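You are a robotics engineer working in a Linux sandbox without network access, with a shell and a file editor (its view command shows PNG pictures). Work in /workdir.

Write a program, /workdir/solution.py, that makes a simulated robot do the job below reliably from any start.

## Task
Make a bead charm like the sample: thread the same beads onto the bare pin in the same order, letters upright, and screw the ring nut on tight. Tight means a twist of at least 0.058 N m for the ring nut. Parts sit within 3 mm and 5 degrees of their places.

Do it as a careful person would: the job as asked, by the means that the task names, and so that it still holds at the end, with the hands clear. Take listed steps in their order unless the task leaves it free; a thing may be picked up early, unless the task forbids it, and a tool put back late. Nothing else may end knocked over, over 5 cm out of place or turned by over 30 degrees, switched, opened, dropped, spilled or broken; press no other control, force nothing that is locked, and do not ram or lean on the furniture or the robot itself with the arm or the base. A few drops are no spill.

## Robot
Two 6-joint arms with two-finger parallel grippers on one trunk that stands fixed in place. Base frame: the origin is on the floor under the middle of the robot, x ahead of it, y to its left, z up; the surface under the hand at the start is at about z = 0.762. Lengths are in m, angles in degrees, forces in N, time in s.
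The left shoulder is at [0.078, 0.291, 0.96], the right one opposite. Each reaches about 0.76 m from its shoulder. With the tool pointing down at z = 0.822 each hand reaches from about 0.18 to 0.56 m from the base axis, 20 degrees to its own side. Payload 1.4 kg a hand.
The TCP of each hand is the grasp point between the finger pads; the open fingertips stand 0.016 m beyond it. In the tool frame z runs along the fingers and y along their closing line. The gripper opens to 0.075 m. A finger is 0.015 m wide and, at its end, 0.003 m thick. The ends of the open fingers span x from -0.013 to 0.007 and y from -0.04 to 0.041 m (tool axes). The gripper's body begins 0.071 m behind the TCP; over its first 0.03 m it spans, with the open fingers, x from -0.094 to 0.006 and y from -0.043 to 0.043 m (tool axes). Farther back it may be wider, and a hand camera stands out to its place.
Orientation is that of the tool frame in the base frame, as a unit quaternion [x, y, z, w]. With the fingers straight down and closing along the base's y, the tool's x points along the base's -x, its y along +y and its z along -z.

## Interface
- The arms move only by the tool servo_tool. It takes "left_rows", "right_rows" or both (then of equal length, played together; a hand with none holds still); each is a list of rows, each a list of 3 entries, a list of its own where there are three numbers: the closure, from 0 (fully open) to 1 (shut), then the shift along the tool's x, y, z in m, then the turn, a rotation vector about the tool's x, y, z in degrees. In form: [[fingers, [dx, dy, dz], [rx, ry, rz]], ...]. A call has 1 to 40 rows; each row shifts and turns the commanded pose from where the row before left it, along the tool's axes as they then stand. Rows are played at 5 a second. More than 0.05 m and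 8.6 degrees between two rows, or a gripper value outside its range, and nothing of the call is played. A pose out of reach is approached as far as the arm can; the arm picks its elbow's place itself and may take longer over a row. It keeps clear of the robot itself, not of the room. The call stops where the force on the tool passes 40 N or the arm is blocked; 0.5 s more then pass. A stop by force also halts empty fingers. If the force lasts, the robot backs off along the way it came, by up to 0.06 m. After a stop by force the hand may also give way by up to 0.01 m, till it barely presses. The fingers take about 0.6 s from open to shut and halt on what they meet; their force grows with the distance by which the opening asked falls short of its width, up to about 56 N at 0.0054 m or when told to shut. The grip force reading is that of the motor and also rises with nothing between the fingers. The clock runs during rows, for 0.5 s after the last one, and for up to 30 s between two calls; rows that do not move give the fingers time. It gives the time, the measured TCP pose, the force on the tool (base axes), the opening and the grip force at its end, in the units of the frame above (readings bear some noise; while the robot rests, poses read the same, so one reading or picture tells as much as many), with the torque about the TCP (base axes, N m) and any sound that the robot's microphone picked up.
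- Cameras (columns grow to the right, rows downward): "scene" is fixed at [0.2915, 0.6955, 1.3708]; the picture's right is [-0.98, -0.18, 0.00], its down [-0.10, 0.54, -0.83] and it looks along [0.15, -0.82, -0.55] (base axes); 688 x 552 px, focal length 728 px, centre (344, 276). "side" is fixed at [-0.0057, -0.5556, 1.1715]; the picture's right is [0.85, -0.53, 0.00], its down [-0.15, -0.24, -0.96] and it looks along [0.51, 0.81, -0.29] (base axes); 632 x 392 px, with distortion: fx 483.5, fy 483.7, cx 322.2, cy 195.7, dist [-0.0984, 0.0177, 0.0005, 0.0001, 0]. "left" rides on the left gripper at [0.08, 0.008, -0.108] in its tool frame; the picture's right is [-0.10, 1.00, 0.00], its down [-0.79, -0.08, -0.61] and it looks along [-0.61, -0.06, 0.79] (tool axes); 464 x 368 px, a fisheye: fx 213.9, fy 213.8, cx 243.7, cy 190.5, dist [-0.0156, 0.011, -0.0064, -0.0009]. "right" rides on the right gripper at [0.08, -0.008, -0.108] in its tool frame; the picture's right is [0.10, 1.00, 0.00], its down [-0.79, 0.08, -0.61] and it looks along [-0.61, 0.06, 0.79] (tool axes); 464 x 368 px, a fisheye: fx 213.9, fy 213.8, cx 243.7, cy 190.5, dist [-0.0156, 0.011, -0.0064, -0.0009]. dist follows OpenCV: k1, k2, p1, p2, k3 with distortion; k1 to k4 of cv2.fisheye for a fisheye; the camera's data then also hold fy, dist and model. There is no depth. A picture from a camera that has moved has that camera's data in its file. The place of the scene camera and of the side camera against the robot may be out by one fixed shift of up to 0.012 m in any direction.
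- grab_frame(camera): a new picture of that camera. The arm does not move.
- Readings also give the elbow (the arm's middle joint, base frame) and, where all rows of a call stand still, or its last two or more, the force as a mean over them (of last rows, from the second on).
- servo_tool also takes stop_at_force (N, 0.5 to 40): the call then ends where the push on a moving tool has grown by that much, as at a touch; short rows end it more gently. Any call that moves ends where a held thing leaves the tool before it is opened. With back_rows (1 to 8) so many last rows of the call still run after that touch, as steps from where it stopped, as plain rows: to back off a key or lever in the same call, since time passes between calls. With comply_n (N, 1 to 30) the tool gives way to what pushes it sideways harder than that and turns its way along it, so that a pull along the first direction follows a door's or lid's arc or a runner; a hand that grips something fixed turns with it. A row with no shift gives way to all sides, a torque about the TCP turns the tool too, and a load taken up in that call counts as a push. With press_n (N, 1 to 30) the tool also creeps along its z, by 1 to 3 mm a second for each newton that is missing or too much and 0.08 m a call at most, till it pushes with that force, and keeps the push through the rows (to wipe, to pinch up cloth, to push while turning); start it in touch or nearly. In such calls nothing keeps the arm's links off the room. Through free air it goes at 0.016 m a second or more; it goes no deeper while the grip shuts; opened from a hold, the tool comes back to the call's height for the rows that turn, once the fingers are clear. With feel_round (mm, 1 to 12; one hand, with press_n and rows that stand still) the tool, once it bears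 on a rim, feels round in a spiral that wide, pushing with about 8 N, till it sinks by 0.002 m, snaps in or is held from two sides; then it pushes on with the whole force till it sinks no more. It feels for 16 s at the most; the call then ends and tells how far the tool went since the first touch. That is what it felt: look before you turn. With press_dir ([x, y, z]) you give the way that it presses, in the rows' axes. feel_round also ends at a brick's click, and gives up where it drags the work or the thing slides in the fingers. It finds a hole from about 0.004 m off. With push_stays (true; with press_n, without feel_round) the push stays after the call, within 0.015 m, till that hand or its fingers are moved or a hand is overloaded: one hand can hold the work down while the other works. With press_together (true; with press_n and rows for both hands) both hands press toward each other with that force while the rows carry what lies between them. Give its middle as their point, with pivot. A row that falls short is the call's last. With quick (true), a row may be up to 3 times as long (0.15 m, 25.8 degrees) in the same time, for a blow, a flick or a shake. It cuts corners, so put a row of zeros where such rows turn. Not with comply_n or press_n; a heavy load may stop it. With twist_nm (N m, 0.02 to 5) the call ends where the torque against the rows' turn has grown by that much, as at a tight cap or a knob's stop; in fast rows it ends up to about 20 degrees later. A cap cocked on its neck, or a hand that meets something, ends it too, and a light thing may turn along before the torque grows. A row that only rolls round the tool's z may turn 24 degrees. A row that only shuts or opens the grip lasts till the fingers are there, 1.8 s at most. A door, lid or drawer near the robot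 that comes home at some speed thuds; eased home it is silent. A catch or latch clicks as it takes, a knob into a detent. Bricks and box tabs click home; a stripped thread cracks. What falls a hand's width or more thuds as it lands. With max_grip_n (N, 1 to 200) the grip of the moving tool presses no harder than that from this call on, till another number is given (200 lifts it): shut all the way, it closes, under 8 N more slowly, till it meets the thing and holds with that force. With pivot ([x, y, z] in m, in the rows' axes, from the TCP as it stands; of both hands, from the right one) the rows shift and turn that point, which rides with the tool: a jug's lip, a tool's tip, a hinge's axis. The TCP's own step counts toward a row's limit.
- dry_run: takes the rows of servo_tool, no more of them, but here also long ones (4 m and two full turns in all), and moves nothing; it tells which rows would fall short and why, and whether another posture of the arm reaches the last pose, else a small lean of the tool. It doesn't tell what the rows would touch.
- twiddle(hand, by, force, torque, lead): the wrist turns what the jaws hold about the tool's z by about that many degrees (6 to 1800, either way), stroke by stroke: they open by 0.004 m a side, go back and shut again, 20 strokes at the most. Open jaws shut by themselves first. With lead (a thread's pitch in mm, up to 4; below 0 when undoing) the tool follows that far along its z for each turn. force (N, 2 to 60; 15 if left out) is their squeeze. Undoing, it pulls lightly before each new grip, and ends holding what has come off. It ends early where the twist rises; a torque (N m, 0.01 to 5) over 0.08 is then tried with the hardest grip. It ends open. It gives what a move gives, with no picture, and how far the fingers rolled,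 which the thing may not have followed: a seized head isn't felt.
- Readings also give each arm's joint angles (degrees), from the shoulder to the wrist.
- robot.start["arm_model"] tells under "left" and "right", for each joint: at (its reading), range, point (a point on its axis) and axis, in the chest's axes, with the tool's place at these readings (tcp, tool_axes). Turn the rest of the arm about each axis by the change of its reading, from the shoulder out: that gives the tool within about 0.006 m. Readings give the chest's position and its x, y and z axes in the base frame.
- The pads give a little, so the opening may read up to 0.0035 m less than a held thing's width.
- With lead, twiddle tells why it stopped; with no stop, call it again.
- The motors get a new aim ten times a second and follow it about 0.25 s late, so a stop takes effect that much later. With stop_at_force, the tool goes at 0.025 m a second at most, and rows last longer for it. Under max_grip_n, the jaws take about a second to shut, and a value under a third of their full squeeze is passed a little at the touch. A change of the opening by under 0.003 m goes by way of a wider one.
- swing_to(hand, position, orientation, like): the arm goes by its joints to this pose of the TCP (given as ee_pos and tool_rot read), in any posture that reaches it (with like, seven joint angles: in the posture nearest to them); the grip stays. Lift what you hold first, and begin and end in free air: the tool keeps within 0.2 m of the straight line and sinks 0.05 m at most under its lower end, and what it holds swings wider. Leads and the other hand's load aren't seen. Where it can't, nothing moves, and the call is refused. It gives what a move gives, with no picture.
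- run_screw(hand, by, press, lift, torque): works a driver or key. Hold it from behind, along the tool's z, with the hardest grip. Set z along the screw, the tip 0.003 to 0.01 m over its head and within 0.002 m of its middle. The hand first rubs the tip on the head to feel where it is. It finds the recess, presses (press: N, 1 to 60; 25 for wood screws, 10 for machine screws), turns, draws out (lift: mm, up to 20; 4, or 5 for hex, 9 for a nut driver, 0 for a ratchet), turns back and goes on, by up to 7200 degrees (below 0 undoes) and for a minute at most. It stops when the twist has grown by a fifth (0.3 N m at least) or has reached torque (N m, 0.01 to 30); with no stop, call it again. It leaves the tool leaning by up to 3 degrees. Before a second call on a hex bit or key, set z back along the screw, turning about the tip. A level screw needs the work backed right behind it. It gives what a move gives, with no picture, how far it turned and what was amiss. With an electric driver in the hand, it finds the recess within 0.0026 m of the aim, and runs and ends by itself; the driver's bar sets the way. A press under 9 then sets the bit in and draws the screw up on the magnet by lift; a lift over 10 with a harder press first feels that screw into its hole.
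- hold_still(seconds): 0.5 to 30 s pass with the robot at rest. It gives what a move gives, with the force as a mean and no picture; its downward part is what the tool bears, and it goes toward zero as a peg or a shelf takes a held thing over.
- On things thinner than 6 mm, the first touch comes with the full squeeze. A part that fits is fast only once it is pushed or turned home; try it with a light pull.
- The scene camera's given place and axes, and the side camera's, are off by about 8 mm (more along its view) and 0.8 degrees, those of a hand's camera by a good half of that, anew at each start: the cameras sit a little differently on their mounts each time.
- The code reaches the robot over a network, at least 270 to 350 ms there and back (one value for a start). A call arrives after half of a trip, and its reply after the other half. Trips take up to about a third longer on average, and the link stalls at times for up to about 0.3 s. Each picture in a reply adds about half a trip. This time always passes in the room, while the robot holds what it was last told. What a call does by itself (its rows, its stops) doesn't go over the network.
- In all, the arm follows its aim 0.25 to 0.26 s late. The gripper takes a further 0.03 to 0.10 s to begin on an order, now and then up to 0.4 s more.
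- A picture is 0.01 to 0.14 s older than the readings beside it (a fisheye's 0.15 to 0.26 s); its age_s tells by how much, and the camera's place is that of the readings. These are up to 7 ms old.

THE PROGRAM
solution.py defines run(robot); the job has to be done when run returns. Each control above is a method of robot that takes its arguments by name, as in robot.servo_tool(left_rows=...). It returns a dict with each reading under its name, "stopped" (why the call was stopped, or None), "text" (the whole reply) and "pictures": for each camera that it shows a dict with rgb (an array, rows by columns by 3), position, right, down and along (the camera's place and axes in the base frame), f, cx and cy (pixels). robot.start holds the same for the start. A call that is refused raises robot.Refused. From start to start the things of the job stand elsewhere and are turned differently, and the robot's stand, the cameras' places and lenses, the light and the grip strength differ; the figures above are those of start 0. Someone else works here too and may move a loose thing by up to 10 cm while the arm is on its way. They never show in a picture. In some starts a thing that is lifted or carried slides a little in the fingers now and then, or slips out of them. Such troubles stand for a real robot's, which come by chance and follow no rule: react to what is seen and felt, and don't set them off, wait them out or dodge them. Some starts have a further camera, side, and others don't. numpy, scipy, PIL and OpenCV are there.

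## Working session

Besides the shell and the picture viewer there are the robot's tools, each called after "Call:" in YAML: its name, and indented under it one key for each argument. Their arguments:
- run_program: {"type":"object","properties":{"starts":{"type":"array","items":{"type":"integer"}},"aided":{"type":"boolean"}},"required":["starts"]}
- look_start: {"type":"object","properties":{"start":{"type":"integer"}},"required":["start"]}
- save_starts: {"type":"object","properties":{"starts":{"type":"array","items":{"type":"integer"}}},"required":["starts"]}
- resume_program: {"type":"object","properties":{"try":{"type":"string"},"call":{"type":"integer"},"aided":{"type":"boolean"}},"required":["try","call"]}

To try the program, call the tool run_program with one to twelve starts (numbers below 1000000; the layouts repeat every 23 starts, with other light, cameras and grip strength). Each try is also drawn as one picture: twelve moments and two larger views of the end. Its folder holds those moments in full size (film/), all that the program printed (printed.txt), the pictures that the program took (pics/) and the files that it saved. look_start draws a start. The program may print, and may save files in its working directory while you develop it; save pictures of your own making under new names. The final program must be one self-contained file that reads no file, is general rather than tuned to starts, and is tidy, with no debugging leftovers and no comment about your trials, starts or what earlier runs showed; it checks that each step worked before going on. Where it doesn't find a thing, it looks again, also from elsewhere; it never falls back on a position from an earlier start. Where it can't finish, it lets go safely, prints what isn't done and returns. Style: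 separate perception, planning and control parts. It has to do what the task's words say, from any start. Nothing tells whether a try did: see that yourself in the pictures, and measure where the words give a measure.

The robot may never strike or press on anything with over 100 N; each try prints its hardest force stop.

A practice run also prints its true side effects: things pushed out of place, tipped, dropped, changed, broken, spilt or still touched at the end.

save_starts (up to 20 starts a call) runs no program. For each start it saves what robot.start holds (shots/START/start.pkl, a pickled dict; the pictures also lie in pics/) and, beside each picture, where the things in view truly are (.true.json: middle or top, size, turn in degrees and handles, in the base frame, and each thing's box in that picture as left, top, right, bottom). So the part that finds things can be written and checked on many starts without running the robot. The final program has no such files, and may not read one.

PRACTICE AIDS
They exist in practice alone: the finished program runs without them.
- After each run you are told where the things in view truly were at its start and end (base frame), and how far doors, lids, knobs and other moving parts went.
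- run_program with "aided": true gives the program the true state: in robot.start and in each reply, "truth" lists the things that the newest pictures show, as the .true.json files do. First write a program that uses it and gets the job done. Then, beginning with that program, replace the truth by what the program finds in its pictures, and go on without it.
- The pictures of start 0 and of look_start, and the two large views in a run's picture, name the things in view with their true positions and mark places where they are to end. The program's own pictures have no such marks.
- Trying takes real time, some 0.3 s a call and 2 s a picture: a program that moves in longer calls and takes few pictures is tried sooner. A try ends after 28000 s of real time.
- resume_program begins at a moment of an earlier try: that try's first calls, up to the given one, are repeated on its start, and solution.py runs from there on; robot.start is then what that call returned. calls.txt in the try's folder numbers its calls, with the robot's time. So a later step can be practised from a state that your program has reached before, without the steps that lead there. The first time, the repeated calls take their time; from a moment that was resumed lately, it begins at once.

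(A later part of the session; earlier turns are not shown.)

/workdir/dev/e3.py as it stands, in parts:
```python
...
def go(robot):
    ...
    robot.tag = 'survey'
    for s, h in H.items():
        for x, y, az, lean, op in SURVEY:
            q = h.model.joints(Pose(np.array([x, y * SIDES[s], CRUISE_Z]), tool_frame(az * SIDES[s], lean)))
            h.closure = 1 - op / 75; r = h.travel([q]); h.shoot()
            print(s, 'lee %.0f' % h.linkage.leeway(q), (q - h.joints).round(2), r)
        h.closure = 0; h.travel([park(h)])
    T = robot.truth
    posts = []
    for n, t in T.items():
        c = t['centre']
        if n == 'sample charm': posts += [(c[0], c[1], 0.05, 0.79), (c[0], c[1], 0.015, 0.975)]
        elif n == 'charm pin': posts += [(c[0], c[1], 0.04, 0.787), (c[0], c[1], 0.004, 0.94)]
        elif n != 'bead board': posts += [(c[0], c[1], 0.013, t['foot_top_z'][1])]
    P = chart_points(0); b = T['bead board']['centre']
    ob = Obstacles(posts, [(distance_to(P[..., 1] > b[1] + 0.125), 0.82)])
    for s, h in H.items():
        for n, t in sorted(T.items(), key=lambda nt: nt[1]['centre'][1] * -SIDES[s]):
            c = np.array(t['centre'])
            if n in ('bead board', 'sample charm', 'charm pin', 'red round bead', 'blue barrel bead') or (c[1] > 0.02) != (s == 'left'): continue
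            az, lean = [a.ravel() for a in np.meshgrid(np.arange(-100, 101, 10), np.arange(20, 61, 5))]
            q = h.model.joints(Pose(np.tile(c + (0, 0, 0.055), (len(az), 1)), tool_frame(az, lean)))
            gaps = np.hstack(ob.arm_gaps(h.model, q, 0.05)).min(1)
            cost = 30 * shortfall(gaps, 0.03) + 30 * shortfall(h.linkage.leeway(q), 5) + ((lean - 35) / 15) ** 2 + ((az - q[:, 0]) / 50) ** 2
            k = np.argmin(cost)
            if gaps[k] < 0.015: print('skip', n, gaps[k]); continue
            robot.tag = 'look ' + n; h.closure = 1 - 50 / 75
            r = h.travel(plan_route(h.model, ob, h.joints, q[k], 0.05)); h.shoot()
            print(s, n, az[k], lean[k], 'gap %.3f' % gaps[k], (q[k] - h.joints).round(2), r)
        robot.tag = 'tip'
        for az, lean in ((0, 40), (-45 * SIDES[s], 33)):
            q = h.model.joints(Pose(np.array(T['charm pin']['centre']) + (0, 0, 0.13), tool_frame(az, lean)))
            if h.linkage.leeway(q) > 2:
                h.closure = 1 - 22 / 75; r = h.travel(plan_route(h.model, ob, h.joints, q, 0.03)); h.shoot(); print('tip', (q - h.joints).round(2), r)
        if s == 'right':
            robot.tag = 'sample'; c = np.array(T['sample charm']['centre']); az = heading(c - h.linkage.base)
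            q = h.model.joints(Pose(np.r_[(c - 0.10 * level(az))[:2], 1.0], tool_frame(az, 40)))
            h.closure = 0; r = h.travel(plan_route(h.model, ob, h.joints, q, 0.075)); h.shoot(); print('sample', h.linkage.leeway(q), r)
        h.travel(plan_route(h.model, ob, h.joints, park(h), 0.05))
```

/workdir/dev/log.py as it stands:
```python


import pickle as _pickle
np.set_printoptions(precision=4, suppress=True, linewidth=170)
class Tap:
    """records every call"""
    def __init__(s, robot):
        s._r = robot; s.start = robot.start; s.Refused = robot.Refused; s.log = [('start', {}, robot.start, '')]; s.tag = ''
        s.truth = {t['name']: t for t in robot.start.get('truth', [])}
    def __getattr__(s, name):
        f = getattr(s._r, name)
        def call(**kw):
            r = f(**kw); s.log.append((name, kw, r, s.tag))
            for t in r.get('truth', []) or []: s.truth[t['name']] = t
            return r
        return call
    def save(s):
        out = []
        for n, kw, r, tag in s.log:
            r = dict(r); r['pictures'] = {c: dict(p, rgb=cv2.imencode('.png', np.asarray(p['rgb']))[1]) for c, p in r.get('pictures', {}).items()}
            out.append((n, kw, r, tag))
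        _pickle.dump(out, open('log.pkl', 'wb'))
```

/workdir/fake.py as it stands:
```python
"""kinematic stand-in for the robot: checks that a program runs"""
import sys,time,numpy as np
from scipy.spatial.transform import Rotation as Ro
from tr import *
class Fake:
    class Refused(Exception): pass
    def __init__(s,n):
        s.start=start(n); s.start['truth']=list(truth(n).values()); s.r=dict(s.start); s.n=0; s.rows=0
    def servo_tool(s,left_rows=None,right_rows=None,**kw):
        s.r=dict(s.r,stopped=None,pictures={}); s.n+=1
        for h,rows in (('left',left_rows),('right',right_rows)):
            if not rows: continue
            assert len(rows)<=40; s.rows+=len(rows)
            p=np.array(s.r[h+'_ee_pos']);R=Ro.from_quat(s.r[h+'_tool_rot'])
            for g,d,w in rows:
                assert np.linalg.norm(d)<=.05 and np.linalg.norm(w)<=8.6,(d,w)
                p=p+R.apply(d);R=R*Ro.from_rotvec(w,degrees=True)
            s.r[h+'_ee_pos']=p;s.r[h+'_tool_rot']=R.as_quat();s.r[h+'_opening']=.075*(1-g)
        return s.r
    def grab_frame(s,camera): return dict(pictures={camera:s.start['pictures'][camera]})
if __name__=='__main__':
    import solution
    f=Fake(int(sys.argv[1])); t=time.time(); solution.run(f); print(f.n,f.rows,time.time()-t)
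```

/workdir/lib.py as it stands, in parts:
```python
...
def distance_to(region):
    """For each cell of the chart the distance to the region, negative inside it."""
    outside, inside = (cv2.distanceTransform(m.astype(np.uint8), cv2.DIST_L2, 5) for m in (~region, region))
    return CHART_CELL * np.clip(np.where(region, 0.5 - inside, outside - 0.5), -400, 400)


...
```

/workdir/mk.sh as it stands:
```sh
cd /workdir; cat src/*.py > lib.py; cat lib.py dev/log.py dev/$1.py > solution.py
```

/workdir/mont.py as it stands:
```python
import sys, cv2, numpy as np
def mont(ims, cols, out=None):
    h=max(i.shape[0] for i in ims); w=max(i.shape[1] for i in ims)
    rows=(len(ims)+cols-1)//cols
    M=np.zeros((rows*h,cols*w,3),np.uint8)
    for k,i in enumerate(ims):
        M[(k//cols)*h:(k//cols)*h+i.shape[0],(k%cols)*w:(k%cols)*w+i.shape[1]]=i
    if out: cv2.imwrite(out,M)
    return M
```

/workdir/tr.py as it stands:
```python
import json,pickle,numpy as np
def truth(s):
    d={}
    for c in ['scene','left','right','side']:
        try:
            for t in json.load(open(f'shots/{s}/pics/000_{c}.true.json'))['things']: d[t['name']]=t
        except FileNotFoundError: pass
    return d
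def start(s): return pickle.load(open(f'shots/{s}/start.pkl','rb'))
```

```bash
cd /workdir; python -c "
from tr import *
for s in range(23):
    T={**truth(s),**(truth(s+23) if s+23<40 else {})}; print(s,len(T),T.get('bead board',{}).get('centre'),T.get('bead board',{}).get('yaw'),max(t['centre'][1] for t in T.values()),[t['centre'][2] for n,t in T.items() if n.startswith('red')])
"; python -c "
from mont import *
ims=[cv2.resize(cv2.imread(f'shots/{s}/pics/000_scene.png'),(460,368)) for s in [5,28,8,9,12,15]]
mont(ims,3,'v/h.png')"
```

```text
0 16 [0.411, 0.239, 0.765] -91.0 0.294 [0.777]
1 16 [0.435, 0.23, 0.765] -90.0 0.529 [0.777]
2 13 None None 0.395 []
3 16 [0.435, 0.08, 0.765] -90.0 0.177 [0.777]
4 16 [0.385, 0.23, 0.765] -90.0 0.342 [0.777]
5 12 None None 0.752 []
6 16 [0.435, 0.23, 0.765] -90.0 0.285 [0.777]
7 16 [0.422, 0.286, 0.765] -86.0 0.343 [0.777]
8 16 [0.444, 0.206, 0.765] -87.0 0.495 [0.777]
9 15 [0.498, 0.208, 0.765] -83.0 0.533 [0.777]
10 16 [0.42, 0.138, 0.765] -90.0 0.21 [0.777]
11 18 [0.485, 0.13, 0.765] -90.0 0.702 [0.777]
12 16 [0.463, 0.267, 0.765] -86.0 0.579 [0.777]
13 16 [0.426, 0.123, 0.765] -94.0 0.429 [0.777]
14 16 [0.485, 0.13, 0.765] -90.0 0.429 [0.777]
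15 17 [0.435, 0.28, 0.765] -90.0 0.583 [0.777]
16 16 [0.385, 0.23, 0.765] -90.0 0.529 [0.777]
17 16 [0.435, 0.13, 0.765] -90.0 0.185 [0.777]
18 16 [0.435, 0.08, 0.765] -90.0 0.379 [0.777]
19 16 [0.415, 0.068, 0.765] -91.0 0.186 [0.777]
20 12 None None 0.702 []
21 12 None None 0.752 []
22 16 [0.474, 0.251, 0.765] -103.0 0.333 [0.777]
```

View /workdir/v/h.png

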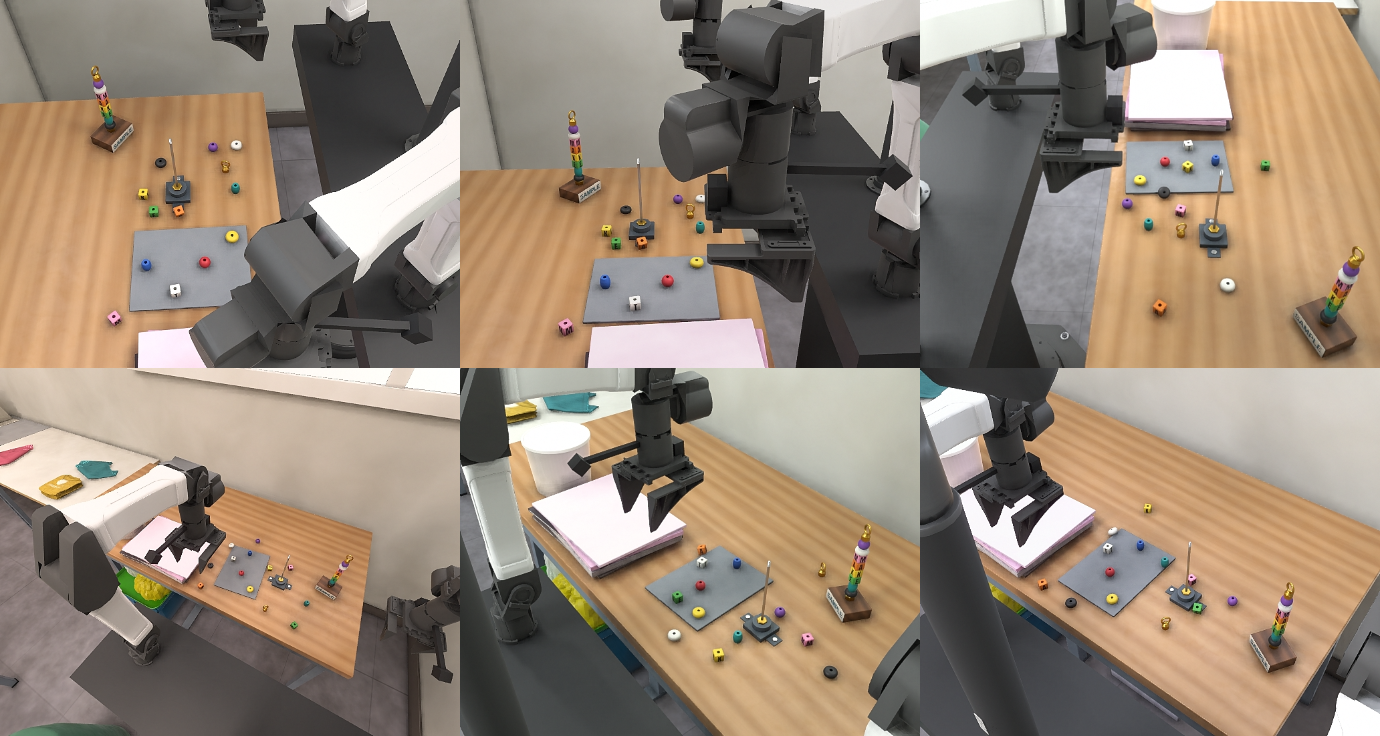

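```bash
cd /workdir; python - <<'E'
s=open('dev/e3.py').read()
s=s.replace("b = T['bead board']['centre']","b = T['charm pin']['centre']").replace("distance_to(P[..., 1] > b[1] + 0.125)","distance_to((P[..., 1] > b[1] + 0.31) & (P[..., 0] < b[0] + 0.1))")
s=s.replace("if n in ('bead board', 'sample charm', 'charm pin', 'red round bead', 'blue barrel bead') or","if not (n.endswith('bead') or n == 'ring nut') or n[:3] in ('red', 'blu') or").replace("elif n != 'bead board': posts","elif n.endswith('bead') or n == 'ring nut': posts")
open('dev/e3.py','w').write(s)
E
sh mk.sh e3; python fake.py 5 | tail -16; python fake.py 17 | tail -18; rm -f log.pkl
```

```text
right lee 17 [ 0.15  0.65 -0.6  -0.65 -0.4  -0.15] None
right lee 33 [ 0.15  0.65 -0.6   0.65  0.4   0.15] None
right lee 13 [ 0.15 -0.65  0.6  -0.65  0.4   0.15] None
left pink letter bead -40 30 gap 0.027 [ 0.15 -0.65  0.6   0.65 -0.4  -0.15] None
left orange letter bead -80 50 gap 0.027 [ 0.15 -0.65 -0.6   0.65 -0.4  -0.15] None
left green letter bead -100 55 gap 0.027 [-0.15 -0.65  0.6  -0.65 -0.4  -0.15] None
tip [ 0.15 -0.65  0.6  -0.65  0.4   0.15] None
tip [-0.15 -0.    0.6  -0.65 -0.4  -0.15] None
right white disc bead 30 35 gap 0.036 [-0.15 -0.65 -0.6   0.65 -0.4  -0.15] None
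right purple round bead 30 35 gap 0.029 [ 0.15 -0.65  0.6  -0.65  0.4   0.15] None
right black disc bead 30 35 gap 0.032 [ 0.15 -0.65  0.6  -0.65  0.4   0.15] None
right ring nut 40 40 gap 0.026 [-0.15  0.65 -0.6   0.65 -0.4  -0.15] None
right teal barrel bead 50 35 gap 0.031 [-0.15 -0.65  0.6  -0.65  0.4   0.15] None
right yellow letter bead 100 55 gap 0.022 [ 0.15 -0.65  0.6  -0.57  0.4   0.15] None
tip [-0.15 -0.65  0.6   0.65 -0.4  -0.15] None
tip [ 0.15  0.    0.6  -0.65  0.4   0.15] None
right lee 13 [ 0.15 -0.65  0.6  -0.65  0.4   0.15] None
left white letter bead -20 35 gap 0.033 [ 0.15 -0.65 -0.6   0.65 -0.4   0.15] None
left white disc bead -30 35 gap 0.030 [ 0.15 -0.65  0.6  -0.65  0.4  -0.  ] None
left yellow disc bead -40 35 gap 0.036 [ 0.15  0.65 -0.6   0.65  0.4   0.15] None
tip [ 0.15 -0.65  0.6  -0.65  0.4   0.15] None
tip [-0.15  0.65 -0.6   0.65 -0.4  -0.15] None
right green letter bead 20 35 gap 0.033 [-0.15 -0.65 -0.6   0.65 -0.4  -0.15] None
right ring nut 20 40 gap 0.026 [ 0.15 -0.65  0.6  -0.65  0.4   0.15] None
right purple round bead 40 40 gap 0.029 [-0.15 -0.65 -0.6   0.65  0.4   0.15] None
right teal barrel bead 60 55 gap 0.021 [-0.15 -0.65  0.6   0.65 -0.4  -0.15] None
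right yellow letter bead 40 35 gap 0.032 [-0.15 -0.65 -0.6   0.65 -0.4  -0.15] None
right pink letter bead 40 35 gap 0.030 [-0.15  0.65 -0.6   0.65 -0.4  -0.15] None
right orange letter bead 10 55 gap 0.030 [ 0.15 -0.65  0.6   0.65 -0.4  -0.15] None
right black disc bead 0 40 gap 0.029 [-0.15 -0.65 -0.6   0.65 -0.4  -0.15] None
tip [ 0.15 -0.65  0.6  -0.65  0.4   0.15] None
tip [ 0.15 -0.65  0.6  -0.65  0.4   0.15] None
sample 23.871226371727225 None
34 304 2.2252182960510254Traceback (most recent call last):
  File "/workdir/fake.py", line 23, in <module>
    f=Fake(int(sys.argv[1])); t=time.time(); solution.run(f); print(f.n,f.rows,time.time()-t)
                                             ~~~~~~~~~~~~^^^
  File "/workdir/solution.py", line 869, in run
    try: go(robot)
         ~~^^^^^^^
  File "/workdir/solution.py", line 913, in go
    robot.tag = 'sample'; c = np.array(T['sample charm']['centre']); az = heading(c - h.linkage.base)
                                       ~^^^^^^^^^^^^^^^^
KeyError: 'sample charm'
```

```bash
cd /workdir; python -c "
from tr import *
for s in [2,5,20,21,9,11,15]:
    T=truth(s); print(s,{n:t['centre'][:2] for n,t in T.items() if not n.endswith('bead')})
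for s in range(23):
    T=truth(s); p=np.array(T['charm pin']['centre']); print(s,p[:2],[(n[:6],(np.array(t['centre'])-p)[:2].round(3).tolist()) for n,t in T.items() if 'sample' in n])
"
```

```text
2 {'ring nut': [0.397, -0.138], 'folder': [0.395, 0.395], 'charm pin': [0.46, -0.095]}
5 {'ring nut': [0.357, -0.052], 'folder': [0.395, 0.495], 'charm pin': [0.46, 0.005], 'paste tub lid': [0.41, 0.752]}
20 {'ring nut': [0.44, -0.169], 'folder': [0.395, 0.445], 'paste tub lid': [0.41, 0.702], 'charm pin': [0.46, -0.045]}
21 {'ring nut': [0.667, 0.176], 'folder': [0.445, 0.495], 'paste tub lid': [0.46, 0.752], 'paste tub': [0.46, 0.752]}
9 {'ring nut': [0.376, 0.065], 'sample charm': [0.571, -0.118], 'bead board': [0.498, 0.208], 'folder': [0.445, 0.533]}
11 {'ring nut': [0.414, -0.219], 'folder': [0.445, 0.445], 'paste tub lid': [0.46, 0.702], 'paste tub': [0.46, 0.702]}
15 {'ring nut': [0.371, 0.094], 'sample charm': [0.452, -0.111], 'bead board': [0.435, 0.28], 'folder': [0.395, 0.583]}
0 [0.46  0.055] [('sample', [0.133, -0.157])]
1 [0.46  0.055] []
2 [ 0.46  -0.095] []
3 [ 0.46  -0.095] [('sample', [0.081, -0.205])]
4 [0.41  0.055] [('sample', [0.2, -0.106])]
5 [0.46  0.005] []
6 [0.46  0.055] [('sample', [0.115, -0.154])]
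7 [0.46  0.105] []
8 [0.51  0.005] []Traceback (most recent call last):
  File "<string>", line 6, in <module>
    T=truth(s); p=np.array(T['charm pin']['centre']); print(s,p[:2],[(n[:6],(np.array(t['centre'])-p)[:2].round(3).tolist()) for n,t in T.items() if 'sample' in n])
                           ~^^^^^^^^^^^^^
KeyError: 'charm pin'
```

```bash
cd /workdir; python - <<'E'
s=open('dev/e3.py').read()
s=s.replace("    posts = []\n","    posts = []; print(sorted(T))\n    if 'charm pin' not in T: return\n")
s=s.replace("0.82)])\n","0.82)])\n    if 'sample charm' not in T: ob.slabs.append((distance_to((P[..., 1] < b[1] - 0.08) & (P[..., 0] > b[0] - 0.03)), 0.98))\n")
s=s.replace("if s == 'right':","if s == 'right' and 'sample charm' in T:")
open('dev/e3.py','w').write(s)
E
sh mk.sh e3; python fake.py 5 | tail -3; rm -f log.pkl
```

```text
tip [ 0.15 -0.65  0.6  -0.65 -0.4  -0.15] None
tip [0.15 0.   0.6  0.   0.4  0.15] None
29 257 1.60166335105896
```

Call:
run_program:
  starts: [4,15]
  aided: true

```text
start 4: the program ran to its end; ended at 104 s after 63 calls; force stops 0; side effects: none; picture: runs/005_start4/film.png
truly, at the start (base frame, m): black disc bead middle [0.244, 0.241, 0.768], turned -154.0 degrees; teal barrel bead middle [0.414, -0.049, 0.773], turned -107.0 degrees; green letter bead middle [0.474, 0.017, 0.771], turned 0.0 degrees; yellow letter bead middle [0.351, 0.083, 0.771], turned -16.0 degrees; orange letter bead middle [0.317, 0.342, 0.771], turned -51.0 degrees; pink letter bead middle [0.337, -0.004, 0.771], turned -170.0 degrees; white disc bead middle [0.434, 0.182, 0.774], turned -144.0 degrees; purple round bead middle [0.603, 0.199, 0.771], turned -102.0 degrees; ring nut middle [0.396, -0.114, 0.779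], turned 124.0 degrees; red round bead middle [0.358, 0.23, 0.777], turned -91.0 degrees; yellow disc bead middle [0.303, 0.175, 0.774], turned -90.0 degrees; bead board middle [0.385, 0.23, 0.765], turned -90.0 degrees; white letter bead middle [0.413, 0.285, 0.777], turned -82.0 degrees; blue barrel bead middle [0.468, 0.23, 0.779], turned -99.0 degrees; charm pin middle [0.41, 0.055, 0.855], turned -90.0 degrees; sample charm middle [0.61, -0.051, 0.866], turned -127.0 degrees
truly, at the end (base frame, m): black disc bead middle [0.244, 0.241, 0.768], turned -154.0 degrees; teal barrel bead middle [0.414, -0.049, 0.773], turned -107.0 degrees; green letter bead middle [0.474, 0.017, 0.771], turned 0.0 degrees; yellow letter bead middle [0.351, 0.083, 0.771], turned -16.0 degrees; orange letter bead middle [0.317, 0.342, 0.771], turned -51.0 degrees; pink letter bead middle [0.337, -0.004, 0.771], turned -170.0 degrees; white disc bead middle [0.434, 0.182, 0.774], turned -144.0 degrees; purple round bead middle [0.603, 0.199, 0.771], turned -102.0 degrees; ring nut middle [0.396, -0.114, 0.779], turned 124.0 degrees; red round bead middle [0.358, 0.23, 0.777], turned -91.0 degrees; white letter bead middle [0.413, 0.285, 0.777], turned -82.0 degrees; yellow disc bead middle [0.303, 0.175, 0.774], turned -90.0 degrees; bead board middle [0.385, 0.23, 0.765], turned -90.0 degrees; folder middle [0.345, 0.529, 0.81], turned -88.0 degrees; folder middle [0.345, 0.533, 0.8], turned -93.0 degrees; blue barrel bead middle [0.468, 0.23, 0.779], turned -99.0 degrees
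left lee 10 [ 0.02 -0.41  0.32 -0.35  0.07 -0.  ] None
left lee 13 [-0.03 -0.09 -0.02  0.16 -0.33  0.17] None
left lee 28 [ 0.15  0.15  0.16  0.3   0.11 -0.16] None
left lee 17 [ 0.01 -0.23  0.04  0.06  0.06  0.19] None
left lee 33 [-0.01  0.38 -0.45  0.15  0.27  0.46] None
left lee 13 [-0.06  0.    0.26 -0.6   0.23 -0.31] None
right lee 10 [ 0.2  -0.3   0.13 -0.04  0.29 -0.04] None
right lee 13 [ 0.   -0.45  0.36  0.24  0.04  0.08] None
right lee 28 [-0.29 -0.15  0.2   0.   -0.02  0.37] None
right lee 17 [ 0.11 -0.24 -0.34 -0.14  0.34  0.01] None
right lee 33 [-0.05  0.48 -0.37 -0.01 -0.56 -0.55] None
right lee 13 [ 0.23  0.27  0.06 -0.41 -0.15  0.18] None
['bead board', 'black disc bead', 'blue barrel bead', 'charm pin', 'folder', 'green letter bead', 'orange letter bead', 'pink letter bead', 'purple round bead', 'red round bead', 'ring nut', 'sample charm', 'teal barrel bead', 'white disc bead', 'white letter bead', 'yellow disc bead', 'yellow letter bead']
left orange letter bead -90 25 gap 0.019 [-0.39  0.25 -0.56  0.8   0.22  0.73] None
left white letter bead 0 35 gap 0.033 [-0.32  0.3  -0.4   0.39 -0.46 -0.42] None
left black disc bead -20 35 gap 0.036 [ 0.05 -2.28  1.63  0.83  0.95  1.28] None
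left purple round bead -10 35 gap 0.032 [ 0.01  0.02  0.07 -0.05 -0.1  -0.42] None
left white disc bead -20 35 gap 0.030 [ 0.18 -0.44  0.07  0.01  0.28  0.78] None
left yellow disc bead -30 35 gap 0.036 [ 0.24  0.38 -0.32  0.26  0.02 -0.31] None
left yellow letter bead -30 45 gap 0.032 [ 0.2   0.06 -0.05 -0.    0.04 -0.44] None
tip [-0.1   0.23 -0.52  0.58 -0.61 -0.47] None
tip [ 0.2  -0.05  0.03 -0.22  0.59  0.44] None
right ring nut 30 40 gap 0.026 [ 0.75 -0.11  0.16 -0.37 -0.32  0.06] None
right teal barrel bead 40 35 gap 0.031 [-0.11 -0.11 -0.    0.2  -0.28 -0.8 ] None
right pink letter bead 50 35 gap 0.033 [ 0.03 -0.16 -0.57  0.33  0.25  0.3 ] None
right green letter bead 10 20 gap 0.022 [ 0.01  0.78 -1.05  0.72  0.07  0.53] None
tip [-0.14 -1.03  0.57 -0.32 -0.15  0.16] None
tip [-0.2  -0.04 -0.62  0.36 -0.19 -0.57] None
sample 25.945737770324953 None

start 15: the program ran to its end; ended at 106 s after 57 calls; force stops 0; side effects: none; picture: runs/005_start15/film.png
truly, at the start (base frame, m): black disc bead middle [0.293, 0.292, 0.768], turned -87.0 degrees; teal barrel bead middle [0.509, 0.2, 0.779], turned -26.0 degrees; green letter bead middle [0.446, 0.064, 0.774], turned -160.0 degrees; yellow letter bead middle [0.645, 0.358, 0.771], turned 115.0 degrees; orange letter bead middle [0.29, 0.377, 0.771], turned -115.0 degrees; pink letter bead middle [0.508, 0.124, 0.771], turned -16.0 degrees; white disc bead middle [0.52, 0.37, 0.772], turned -113.0 degrees; purple round bead middle [0.512, 0.018, 0.771], turned 97.0 degrees; ring nut middle [0.371, 0.094, 0.779], turned 141.0 degrees; sample charm middle [0.452, -0.111, 0.866], turned -122.0 degrees; yellow disc bead middle [0.353, 0.225, 0.774], turned -90.0 degrees; red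 round bead middle [0.408, 0.28, 0.777], turned -91.0 degrees; bead board middle [0.435, 0.28, 0.765], turned -90.0 degrees; white letter bead middle [0.463, 0.335, 0.777], turned -82.0 degrees; folder middle [0.395, 0.579, 0.81], turned -88.0 degrees; folder middle [0.395, 0.583, 0.8], turned -93.0 degrees
truly, at the end (base frame, m): black disc bead middle [0.293, 0.292, 0.768], turned -87.0 degrees; teal barrel bead middle [0.509, 0.2, 0.779], turned -26.0 degrees; green letter bead middle [0.446, 0.064, 0.774], turned -160.0 degrees; yellow letter bead middle [0.645, 0.358, 0.771], turned 115.0 degrees; orange letter bead middle [0.29, 0.377, 0.771], turned -115.0 degrees; pink letter bead middle [0.508, 0.124, 0.771], turned -16.0 degrees; white disc bead middle [0.52, 0.37, 0.772], turned -113.0 degrees; purple round bead middle [0.512, 0.018, 0.771], turned 97.0 degrees; ring nut middle [0.371, 0.094, 0.779], turned 141.0 degrees; yellow disc bead middle [0.353, 0.225, 0.774], turned -90.0 degrees; red round bead middle [0.408, 0.28, 0.777], turned -91.0 degrees; bead board middle [0.435, 0.28, 0.765], turned -90.0 degrees; white letter bead middle [0.463, 0.335, 0.777], turned -82.0 degrees; blue barrel bead middle [0.518, 0.28, 0.779], turned -99.0 degrees; sample charm middle [0.452, -0.111, 0.866], turned -122.0 degrees; folder middle [0.395, 0.579, 0.81], turned -88.0 degrees
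left lee 9 [ 0.04 -0.24  0.06 -0.02 -0.05 -0.09] None
left lee 13 [-0.22 -0.59  0.76 -0.12 -0.1   0.07] None
left lee 28 [ 0.15 -0.27  0.46 -0.11  0.02 -0.28] None
left lee 17 [ 0.09 -0.22  0.08  0.03  0.17  0.37] None
left lee 33 [ 0.18  0.44 -0.51  0.41  0.29  0.77] None
left lee 13 [-0.26  0.01  0.29 -0.1  -0.19 -0.59] None
right lee 9 [ 0.14  0.13 -0.45 -0.01 -0.16  0.17] None
right lee 13 [-0.11  0.21  0.19 -0.05 -0.09  0.11] None
right lee 28 [-0.28 -0.16  0.37 -0.31  0.19  0.3 ] None
right lee 17 [-0.03 -0.13  0.08  0.02  0.36 -0.1 ] None
right lee 33 [ 0.03  0.43 -0.26  0.17 -0.25 -0.45] None
right lee 13 [ 0.02  0.41 -0.12  0.2  -0.1  -0.3 ] None
['bead board', 'black disc bead', 'blue barrel bead', 'charm pin', 'folder', 'green letter bead', 'orange letter bead', 'pink letter bead', 'purple round bead', 'red round bead', 'ring nut', 'sample charm', 'teal barrel bead', 'white disc bead', 'white letter bead', 'yellow disc bead', 'yellow letter bead']
left orange letter bead 90 35 gap 0.022 [-0.5   0.01 -0.37  0.35 -0.28 -0.66] None
left white disc bead -70 30 gap 0.027 [-0.2   0.63 -0.35  0.47  0.32  0.31] None
left yellow letter bead 10 35 gap 0.033 [-0.27  0.1   0.22  0.22 -0.26 -0.45] None
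left white letter bead 0 35 gap 0.033 [ 0.47 -0.72 -0.09  0.78  0.77  1.19] None
left black disc bead 0 35 gap 0.036 [-1.41 -2.22  1.64  3.16 -1.03 -1.95] None
left yellow disc bead -10 35 gap 0.036 [ 0.01 -0.47  0.08 -1.03  0.04  0.1 ] None
left teal barrel bead -10 35 gap 0.031 [ 0.13 -0.15  0.14 -0.28  0.1   0.61] None
skip pink letter bead 0.006492354512214658
left ring nut -20 40 gap 0.026 [-0.23 -0.1  -0.04 -0.24 -0.1  -0.37] None
left green letter bead 50 60 gap 0.023 [-0.36  0.8  -0.88  1.26 -0.25 -1.31] None
tip [ 0.6   0.32 -0.68  0.48  0.67  0.23] None
tip [ 0.01  0.17 -0.52  1.05  0.63  0.62] None
right purple round bead 30 35 gap 0.032 [0.63 0.2  0.45 0.25 0.12 0.33] None
sample 46.76754227786653 None
```

```bash
cd /workdir; cat > ld.py <<'E'
import pickle,cv2,numpy as np
def load(run):
    L=pickle.load(open(run+'/log.pkl','rb'))
    for n,kw,r,tag in L:
        for p in r.get('pictures',{}).values(): p['rgb']=cv2.imdecode(p['rgb'],1)
    return L
E
python - <<'E'
from ld import *
for run in ['runs/005_start4','runs/005_start15']:
    for n,kw,r,tag in load(run):
        if 'black' in tag and n=='servo_tool': print({k:v for k,v in r.items() if k not in('text','truth','pictures') and not k.startswith(('right','chest'))},len(kw['left_rows']))
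E
```

```text
{'stopped': None, 't': 57.2, 'left_ee_pos': [0.2522, 0.2402, 0.8262], 'left_tool_rot': [0.153, 0.941, -0.048, 0.298], 'left_contact_force': [5.6, 0.3, -0.3], 'left_torque': [-0.05, -0.1, -0.07], 'left_opening': 0.0497, 'left_grasp_force': 0.0, 'left_joint angles': [16.9, -29.3, 0.0, 167.4, 6.8, 89.2, -1.3], 'left_elbow': [-0.0434, 0.3329, 1.1898], 'left hand out of reach, approached as far as the arm can': "row 6 (row 6: the arm would meet the robot's body; short by 0.004 m and 1.0 degrees)", "left joints allow a turn about the tool's z of": [70.0, 0.0]} 7
{'stopped': None, 't': 67.2, 'left_ee_pos': [0.3111, 0.2959, 0.8287], 'left_tool_rot': [0.007, 0.947, 0.0, 0.322], 'left_contact_force': [4.1, 1.1, -0.5], 'left_torque': [-0.03, -0.02, -0.06], 'left_opening': 0.0498, 'left_grasp_force': 0.1, 'left_joint angles': [1.2, -14.8, 0.0, 160.7, -3.4, 90.4, 0.2], 'left_elbow': [0.0123, 0.3005, 1.2124], 'left hand out of reach, approached as far as the arm can': "row 6 (row 6: the arm would meet the robot's body; short by 0.005 m and 0.0 degrees)", "left joints allow a turn about the tool's z of": [120.0, -120.0]} 7
```

Call:
run_program:
  starts: [5,8,9,11,12,13,19,22,17,1,21,3]
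  aided: true

```text
start 5: the program ran to its end; ended at 103 s after 62 calls; force stops 0; side effects: none; picture: runs/006_start5/film.png
truly, at the start (base frame, m): black disc bead middle [0.499, -0.079, 0.768], turned -164.0 degrees; teal barrel bead middle [0.339, 0.006, 0.773], turned 32.0 degrees; green letter bead middle [0.509, 0.053, 0.771], turned 1.0 degrees; yellow letter bead middle [0.532, 0.008, 0.771], turned -97.0 degrees; orange letter bead middle [0.458, 0.058, 0.774], turned 110.0 degrees; pink letter bead middle [0.571, 0.279, 0.771], turned 39.0 degrees; white disc bead middle [0.328, -0.119, 0.768], turned 86.0 degrees; purple round bead middle [0.382, -0.114, 0.771], turned -7.0 degrees; ring nut middle [0.357, -0.052, 0.779], turned -18.0 degrees; folder middle [0.395, 0.479, 0.81], turned -88.0 degrees; folder middle [0.395, 0.483, 0.8], turned -93.0 degrees; folder middle [0.395, 0.501, 0.79], turned -85.0 degrees; folder middle [0.395, 0.491, 0.778], turned -92.0 degrees; folder middle [0.395, 0.495, 0.766], turned -87.0 degrees; charm pin middle [0.46, 0.005, 0.855], turned -90.0 degrees; paste tub lid middle [0.41, 0.752, 0.908], turned -90.0 degrees
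truly, at the end (base frame, m): black disc bead middle [0.499, -0.079, 0.768], turned -164.0 degrees; teal barrel bead middle [0.339, 0.006, 0.773], turned 32.0 degrees; green letter bead middle [0.509, 0.053, 0.771], turned 1.0 degrees; yellow letter bead middle [0.532, 0.008, 0.771], turned -97.0 degrees; orange letter bead middle [0.458, 0.058, 0.774], turned 110.0 degrees; pink letter bead middle [0.571, 0.279, 0.771], turned 39.0 degrees; white disc bead middle [0.328, -0.119, 0.768], turned 86.0 degrees; purple round bead middle [0.382, -0.114, 0.771], turned -7.0 degrees; ring nut middle [0.357, -0.052, 0.779], turned -18.0 degrees; folder middle [0.395, 0.479, 0.81], turned -88.0 degrees; folder middle [0.395, 0.483, 0.8], turned -93.0 degrees; red round bead middle [0.408, 0.18, 0.777], turned -91.0 degrees; folder middle [0.395, 0.501, 0.79], turned -85.0 degrees; white letter bead middle [0.463, 0.235, 0.777], turned -82.0 degrees; folder middle [0.395, 0.491, 0.778], turned -92.0 degrees; yellow disc bead middle [0.353, 0.125, 0.774], turned -90.0 degrees
left lee 10 [ 0.14  0.07 -0.39  0.11 -0.    0.36] None
left lee 13 [-0.25 -0.27  0.65  0.05 -0.09 -0.34] None
left lee 28 [ 0.54 -0.08  0.49 -0.27  0.21  0.52] None
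left lee 17 [-0.12 -0.18  0.4  -0.52  0.07 -0.05] None
left lee 33 [-0.19  0.5  -0.23  0.06  0.12  0.57] None
left lee 13 [-0.34  0.12 -0.03 -0.22  0.05 -0.03] None
right lee 10 [ 0.13 -0.21  0.04 -0.05 -0.02  0.39] None
right lee 13 [-0.22 -0.28  0.46 -0.52 -0.14 -0.16] None
right lee 28 [-0.32 -0.32  0.53  0.33  0.09  0.03] None
right lee 17 [ 0.15 -0.05 -0.62  0.75  0.1   0.14] None
right lee 33 [ 0.11  0.13 -0.26 -0.37 -0.38 -0.43] None
right lee 13 [ 0.27  0.06  0.12 -0.26  0.2   0.35] None
['bead board', 'black disc bead', 'blue barrel bead', 'charm pin', 'folder', 'green letter bead', 'orange letter bead', 'paste tub lid', 'pink letter bead', 'purple round bead', 'red round bead', 'ring nut', 'sample charm', 'teal barrel bead', 'white disc bead', 'white letter bead', 'yellow disc bead', 'yellow letter bead']
left pink letter bead -40 30 gap 0.027 [-0.31  0.11  0.43  0.16  0.28  0.25] None
left white letter bead -10 35 gap 0.033 [-0.17 -0.47 -0.16  0.55 -0.53 -0.83] None
left yellow disc bead -30 35 gap 0.036 [ 0.55  0.27 -0.33  0.48  0.85  0.6 ] None
left orange letter bead -80 50 gap 0.027 [ 0.04  0.37  0.28 -0.21  0.41  0.2 ] None
left green letter bead 10 20 gap 0.019 [-0.15 -0.02  0.72  0.8   0.1  -0.18] None
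tip [ 0.24 -0.24 -0.07  0.22  0.1   0.48] None
tip [ 0.42  0.47 -0.08 -0.04  0.57  0.11] None
right white disc bead 30 35 gap 0.036 [ 0.26 -0.15 -0.7   0.37 -0.44 -0.26] None
right purple round bead 30 35 gap 0.029 [ 0.12 -0.16 -0.14 -0.05 -0.13 -0.11] None
right black disc bead 30 35 gap 0.032 [-0.08  0.26 -0.29 -0.15 -0.14 -0.16] None
right ring nut 40 40 gap 0.026 [ 0.31 -0.49 -0.12  0.24  0.13  0.4 ] None
right teal barrel bead 50 35 gap 0.031 [ 0.01  0.08  0.    0.37 -0.14 -0.27] None
right yellow letter bead 30 25 gap 0.016 [-0.12 -0.22  1.29 -0.81  0.1   0.41] None
tip [ 0.14 -0.72  0.82 -0.42  0.05  0.04] None
tip [-0.36  0.02  0.27 -0.29 -0.25 -0.67] None
sample 31.936542250802788 None

start 8: the program ran to its end; ended at 98 s after 62 calls; force stops 0; side effects: none; picture: runs/006_start8/film.png
truly, at the start (base frame, m): black disc bead middle [0.416, 0.115, 0.772], turned 154.0 degrees; teal barrel bead middle [0.388, 0.025, 0.773], turned 44.0 degrees; green letter bead middle [0.636, 0.206, 0.771], turned -5.0 degrees; yellow letter bead middle [0.466, 0.189, 0.777], turned 134.0 degrees; orange letter bead middle [0.412, -0.157, 0.771], turned -34.0 degrees; pink letter bead middle [0.45, 0.065, 0.771], turned 68.0 degrees; white disc bead middle [0.528, -0.106, 0.768], turned -49.0 degrees; purple round bead middle [0.343, 0.081, 0.771], turned -105.0 degrees; ring nut middle [0.45, 0.009, 0.779], turned -164.0 degrees; folder middle [0.445, 0.479, 0.81], turned -88.0 degrees; folder middle [0.445, 0.483, 0.8], turned -93.0 degrees; folder middle [0.445, 0.501, 0.79], turned -85.0 degrees; folder middle [0.445, 0.491, 0.778], turned -92.0 degrees; folder middle [0.445, 0.495, 0.766], turned -87.0 degrees; charm pin middle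 [0.51, 0.005, 0.855], turned -90.0 degrees; yellow disc bead middle [0.365, 0.147, 0.774], turned -87.0 degrees
truly, at the end (base frame, m): black disc bead middle [0.416, 0.115, 0.772], turned 154.0 degrees; teal barrel bead middle [0.388, 0.025, 0.773], turned 44.0 degrees; green letter bead middle [0.636, 0.206, 0.771], turned -5.0 degrees; yellow letter bead middle [0.466, 0.189, 0.777], turned 134.0 degrees; orange letter bead middle [0.379, -0.198, 0.771], turned -33.0 degrees; pink letter bead middle [0.45, 0.065, 0.771], turned 68.0 degrees; white disc bead middle [0.528, -0.106, 0.768], turned -49.0 degrees; purple round bead middle [0.343, 0.081, 0.771], turned -105.0 degrees; ring nut middle [0.45, 0.009, 0.779], turned -164.0 degrees; red round bead middle [0.417, 0.205, 0.777], turned -88.0 degrees; folder middle [0.445, 0.479, 0.81], turned -88.0 degrees; yellow disc bead middle [0.365, 0.147, 0.774], turned -87.0 degrees; white letter bead middle [0.469, 0.263, 0.777], turned -79.0 degrees; folder middle [0.445, 0.483, 0.8], turned -93.0 degrees; bead board middle [0.444, 0.206, 0.765], turned -87.0 degrees; folder middle [0.445, 0.501, 0.79], turned -85.0 degrees
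left lee 10 [-0.39 -0.22 -0.03  0.04 -0.32 -0.15] None
left lee 13 [ 0.15 -0.13  0.17  0.26 -0.09 -0.28] None
left lee 28 [ 0.3  -0.51  0.61 -0.57  0.25  0.02] None
left lee 17 [-0.06 -0.37  0.2   0.04 -0.08 -0.12] None
left lee 33 [-0.17  0.38 -0.47  0.64  0.11  0.96] None
left lee 13 [-0.09  0.46 -0.4   0.18  0.37 -0.24] None
right lee 10 [ 0.58  0.07 -0.17  0.    0.35  0.33] None
right lee 13 [-0.17  0.01  0.14  0.13  0.26  0.48] None
right lee 28 [-0.57  0.09  0.34 -0.39 -0.11 -0.  ] None
right lee 17 [ 0.08 -0.1  -0.2   0.32  0.18  0.28] None
right lee 33 [ 0.2   0.68 -0.77  0.43 -0.26 -0.64] None
right lee 13 [ 0.31  0.41 -0.27 -0.07 -0.09 -0.06] None
['bead board', 'black disc bead', 'blue barrel bead', 'charm pin', 'folder', 'green letter bead', 'orange letter bead', 'pink letter bead', 'purple round bead', 'red round bead', 'ring nut', 'sample charm', 'teal barrel bead', 'white disc bead', 'white letter bead', 'yellow disc bead', 'yellow letter bead']
left white letter bead -40 35 gap 0.026 [-0.44  0.06 -0.34  0.69  0.37  0.58] None
left green letter bead -10 35 gap 0.033 [ 0.14  0.06  0.41 -0.18 -0.16 -0.4 ] None
left yellow letter bead -20 35 gap 0.033 [ 0.17 -0.61  0.24  0.39  0.06  0.72] None
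left yellow disc bead -30 35 gap 0.036 [ 0.16  0.19 -0.45  0.77  0.15 -0.31] None
left black disc bead -30 35 gap 0.028 [ 0.26  0.47 -0.58  0.74  0.13 -0.59] None
left purple round bead -40 35 gap 0.032 [-0.03 -0.51  0.39 -0.18  0.03  0.12] None
left pink letter bead -60 40 gap 0.029 [ 0.05  0.32 -0.18  0.19  0.05  0.58] None
left teal barrel bead -40 35 gap 0.031 [-0.15  0.01 -0.86  1.11 -0.48 -0.79] None
tip [ 0.08  0.93 -1.33  0.56  0.02  0.04] None
tip [ 0.2  -0.08  0.23  0.01  0.74  0.75] None
right orange letter bead 20 35 gap 0.033 [ 0.5  -0.1  -0.06  0.4  -0.32  0.3 ] None
right white disc bead 20 35 gap 0.036 [-0.02  0.14 -0.19  0.41  0.09  0.27] None
right ring nut 0 45 gap 0.026 [-0.12 -0.24  0.96 -0.53 -0.08 -0.29] None
tip [-0.11  0.05  0.42  0.12 -0.08 -0.08] None
tip [-0.08 -0.82  1.44 -0.51 -0.08 -0.29] None
sample 21.933649920932297 None

start 9: the program ran to its end; ended at 103 s after 59 calls; force stops 0; side effects: none; picture: runs/006_start9/film.png
truly, at the start (base frame, m): black disc bead middle [0.45, 0.338, 0.768], turned 104.0 degrees; teal barrel bead middle [0.466, -0.061, 0.773], turned -123.0 degrees; green letter bead middle [0.367, -0.045, 0.771], turned -121.0 degrees; yellow letter bead middle [0.552, 0.113, 0.771], turned -72.0 degrees; orange letter bead middle [0.347, 0.319, 0.771], turned -13.0 degrees; pink letter bead middle [0.595, 0.04, 0.771], turned 119.0 degrees; white disc bead middle [0.588, 0.312, 0.771], turned 50.0 degrees; purple round bead middle [0.67, 0.218, 0.771], turned 37.0 degrees; ring nut middle [0.376, 0.065, 0.779], turned 126.0 degrees; sample charm middle [0.571, -0.118, 0.866], turned -103.0 degrees; yellow disc bead middle [0.422, 0.144, 0.774], turned -83.0 degrees; red round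 bead middle [0.471, 0.205, 0.777], turned -84.0 degrees; white letter bead middle [0.519, 0.266, 0.777], turned -75.0 degrees; bead board middle [0.498, 0.208, 0.765], turned -83.0 degrees; folder middle [0.445, 0.529, 0.81], turned -88.0 degrees; folder middle [0.445, 0.533, 0.8], turned -93.0 degrees
truly, at the end (base frame, m): black disc bead middle [0.45, 0.338, 0.768], turned 104.0 degrees; teal barrel bead middle [0.466, -0.061, 0.773], turned -123.0 degrees; green letter bead middle [0.367, -0.045, 0.771], turned -121.0 degrees; yellow letter bead middle [0.552, 0.113, 0.771], turned -72.0 degrees; orange letter bead middle [0.347, 0.319, 0.771], turned -13.0 degrees; pink letter bead middle [0.595, 0.04, 0.771], turned 119.0 degrees; white disc bead middle [0.588, 0.312, 0.771], turned 50.0 degrees; purple round bead middle [0.67, 0.218, 0.771], turned 37.0 degrees; ring nut middle [0.376, 0.065, 0.779], turned 126.0 degrees; red round bead middle [0.471, 0.205, 0.777], turned -84.0 degrees; folder middle [0.445, 0.529, 0.81], turned -88.0 degrees; yellow disc bead middle [0.422, 0.144, 0.774], turned -83.0 degrees; folder middle [0.445, 0.533, 0.8], turned -93.0 degrees; white letter bead middle [0.519, 0.266, 0.777], turned -75.0 degrees; bead board middle [0.498, 0.208, 0.765], turned -83.0 degrees; folder middle [0.445, 0.551, 0.79], turned -85.0 degrees
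left lee 10 [-0.33 -0.03  0.12 -0.31  0.02 -0.24] None
left lee 13 [ 0.33  0.4  -0.39  0.24  0.04 -0.25] None
left lee 28 [ 0.43 -0.12  0.61  0.53 -0.11 -0.25] None
left lee 17 [-0.06 -0.24  0.04 -0.04  0.01  0.01] None
left lee 33 [ 0.2   0.46 -0.36  0.11  0.53  1.07] None
left lee 13 [-0.32  0.06  0.22 -0.48 -0.26 -0.76] None
right lee 10 [ 0.37 -0.03 -0.19 -0.23  0.25  0.72] None
right lee 13 [-0.17 -0.38  0.16  0.05 -0.08  0.03] None
right lee 28 [-0.7  -0.4   0.36 -0.6  -0.26  0.03] None
right lee 17 [ 0.14  0.18 -0.43  0.93 -0.19  0.16] None
right lee 33 [ 0.53  0.38 -0.38 -0.65 -0.27 -0.05] None
right lee 13 [ 0.19  0.24 -0.31  0.39 -0.15 -0.25] None
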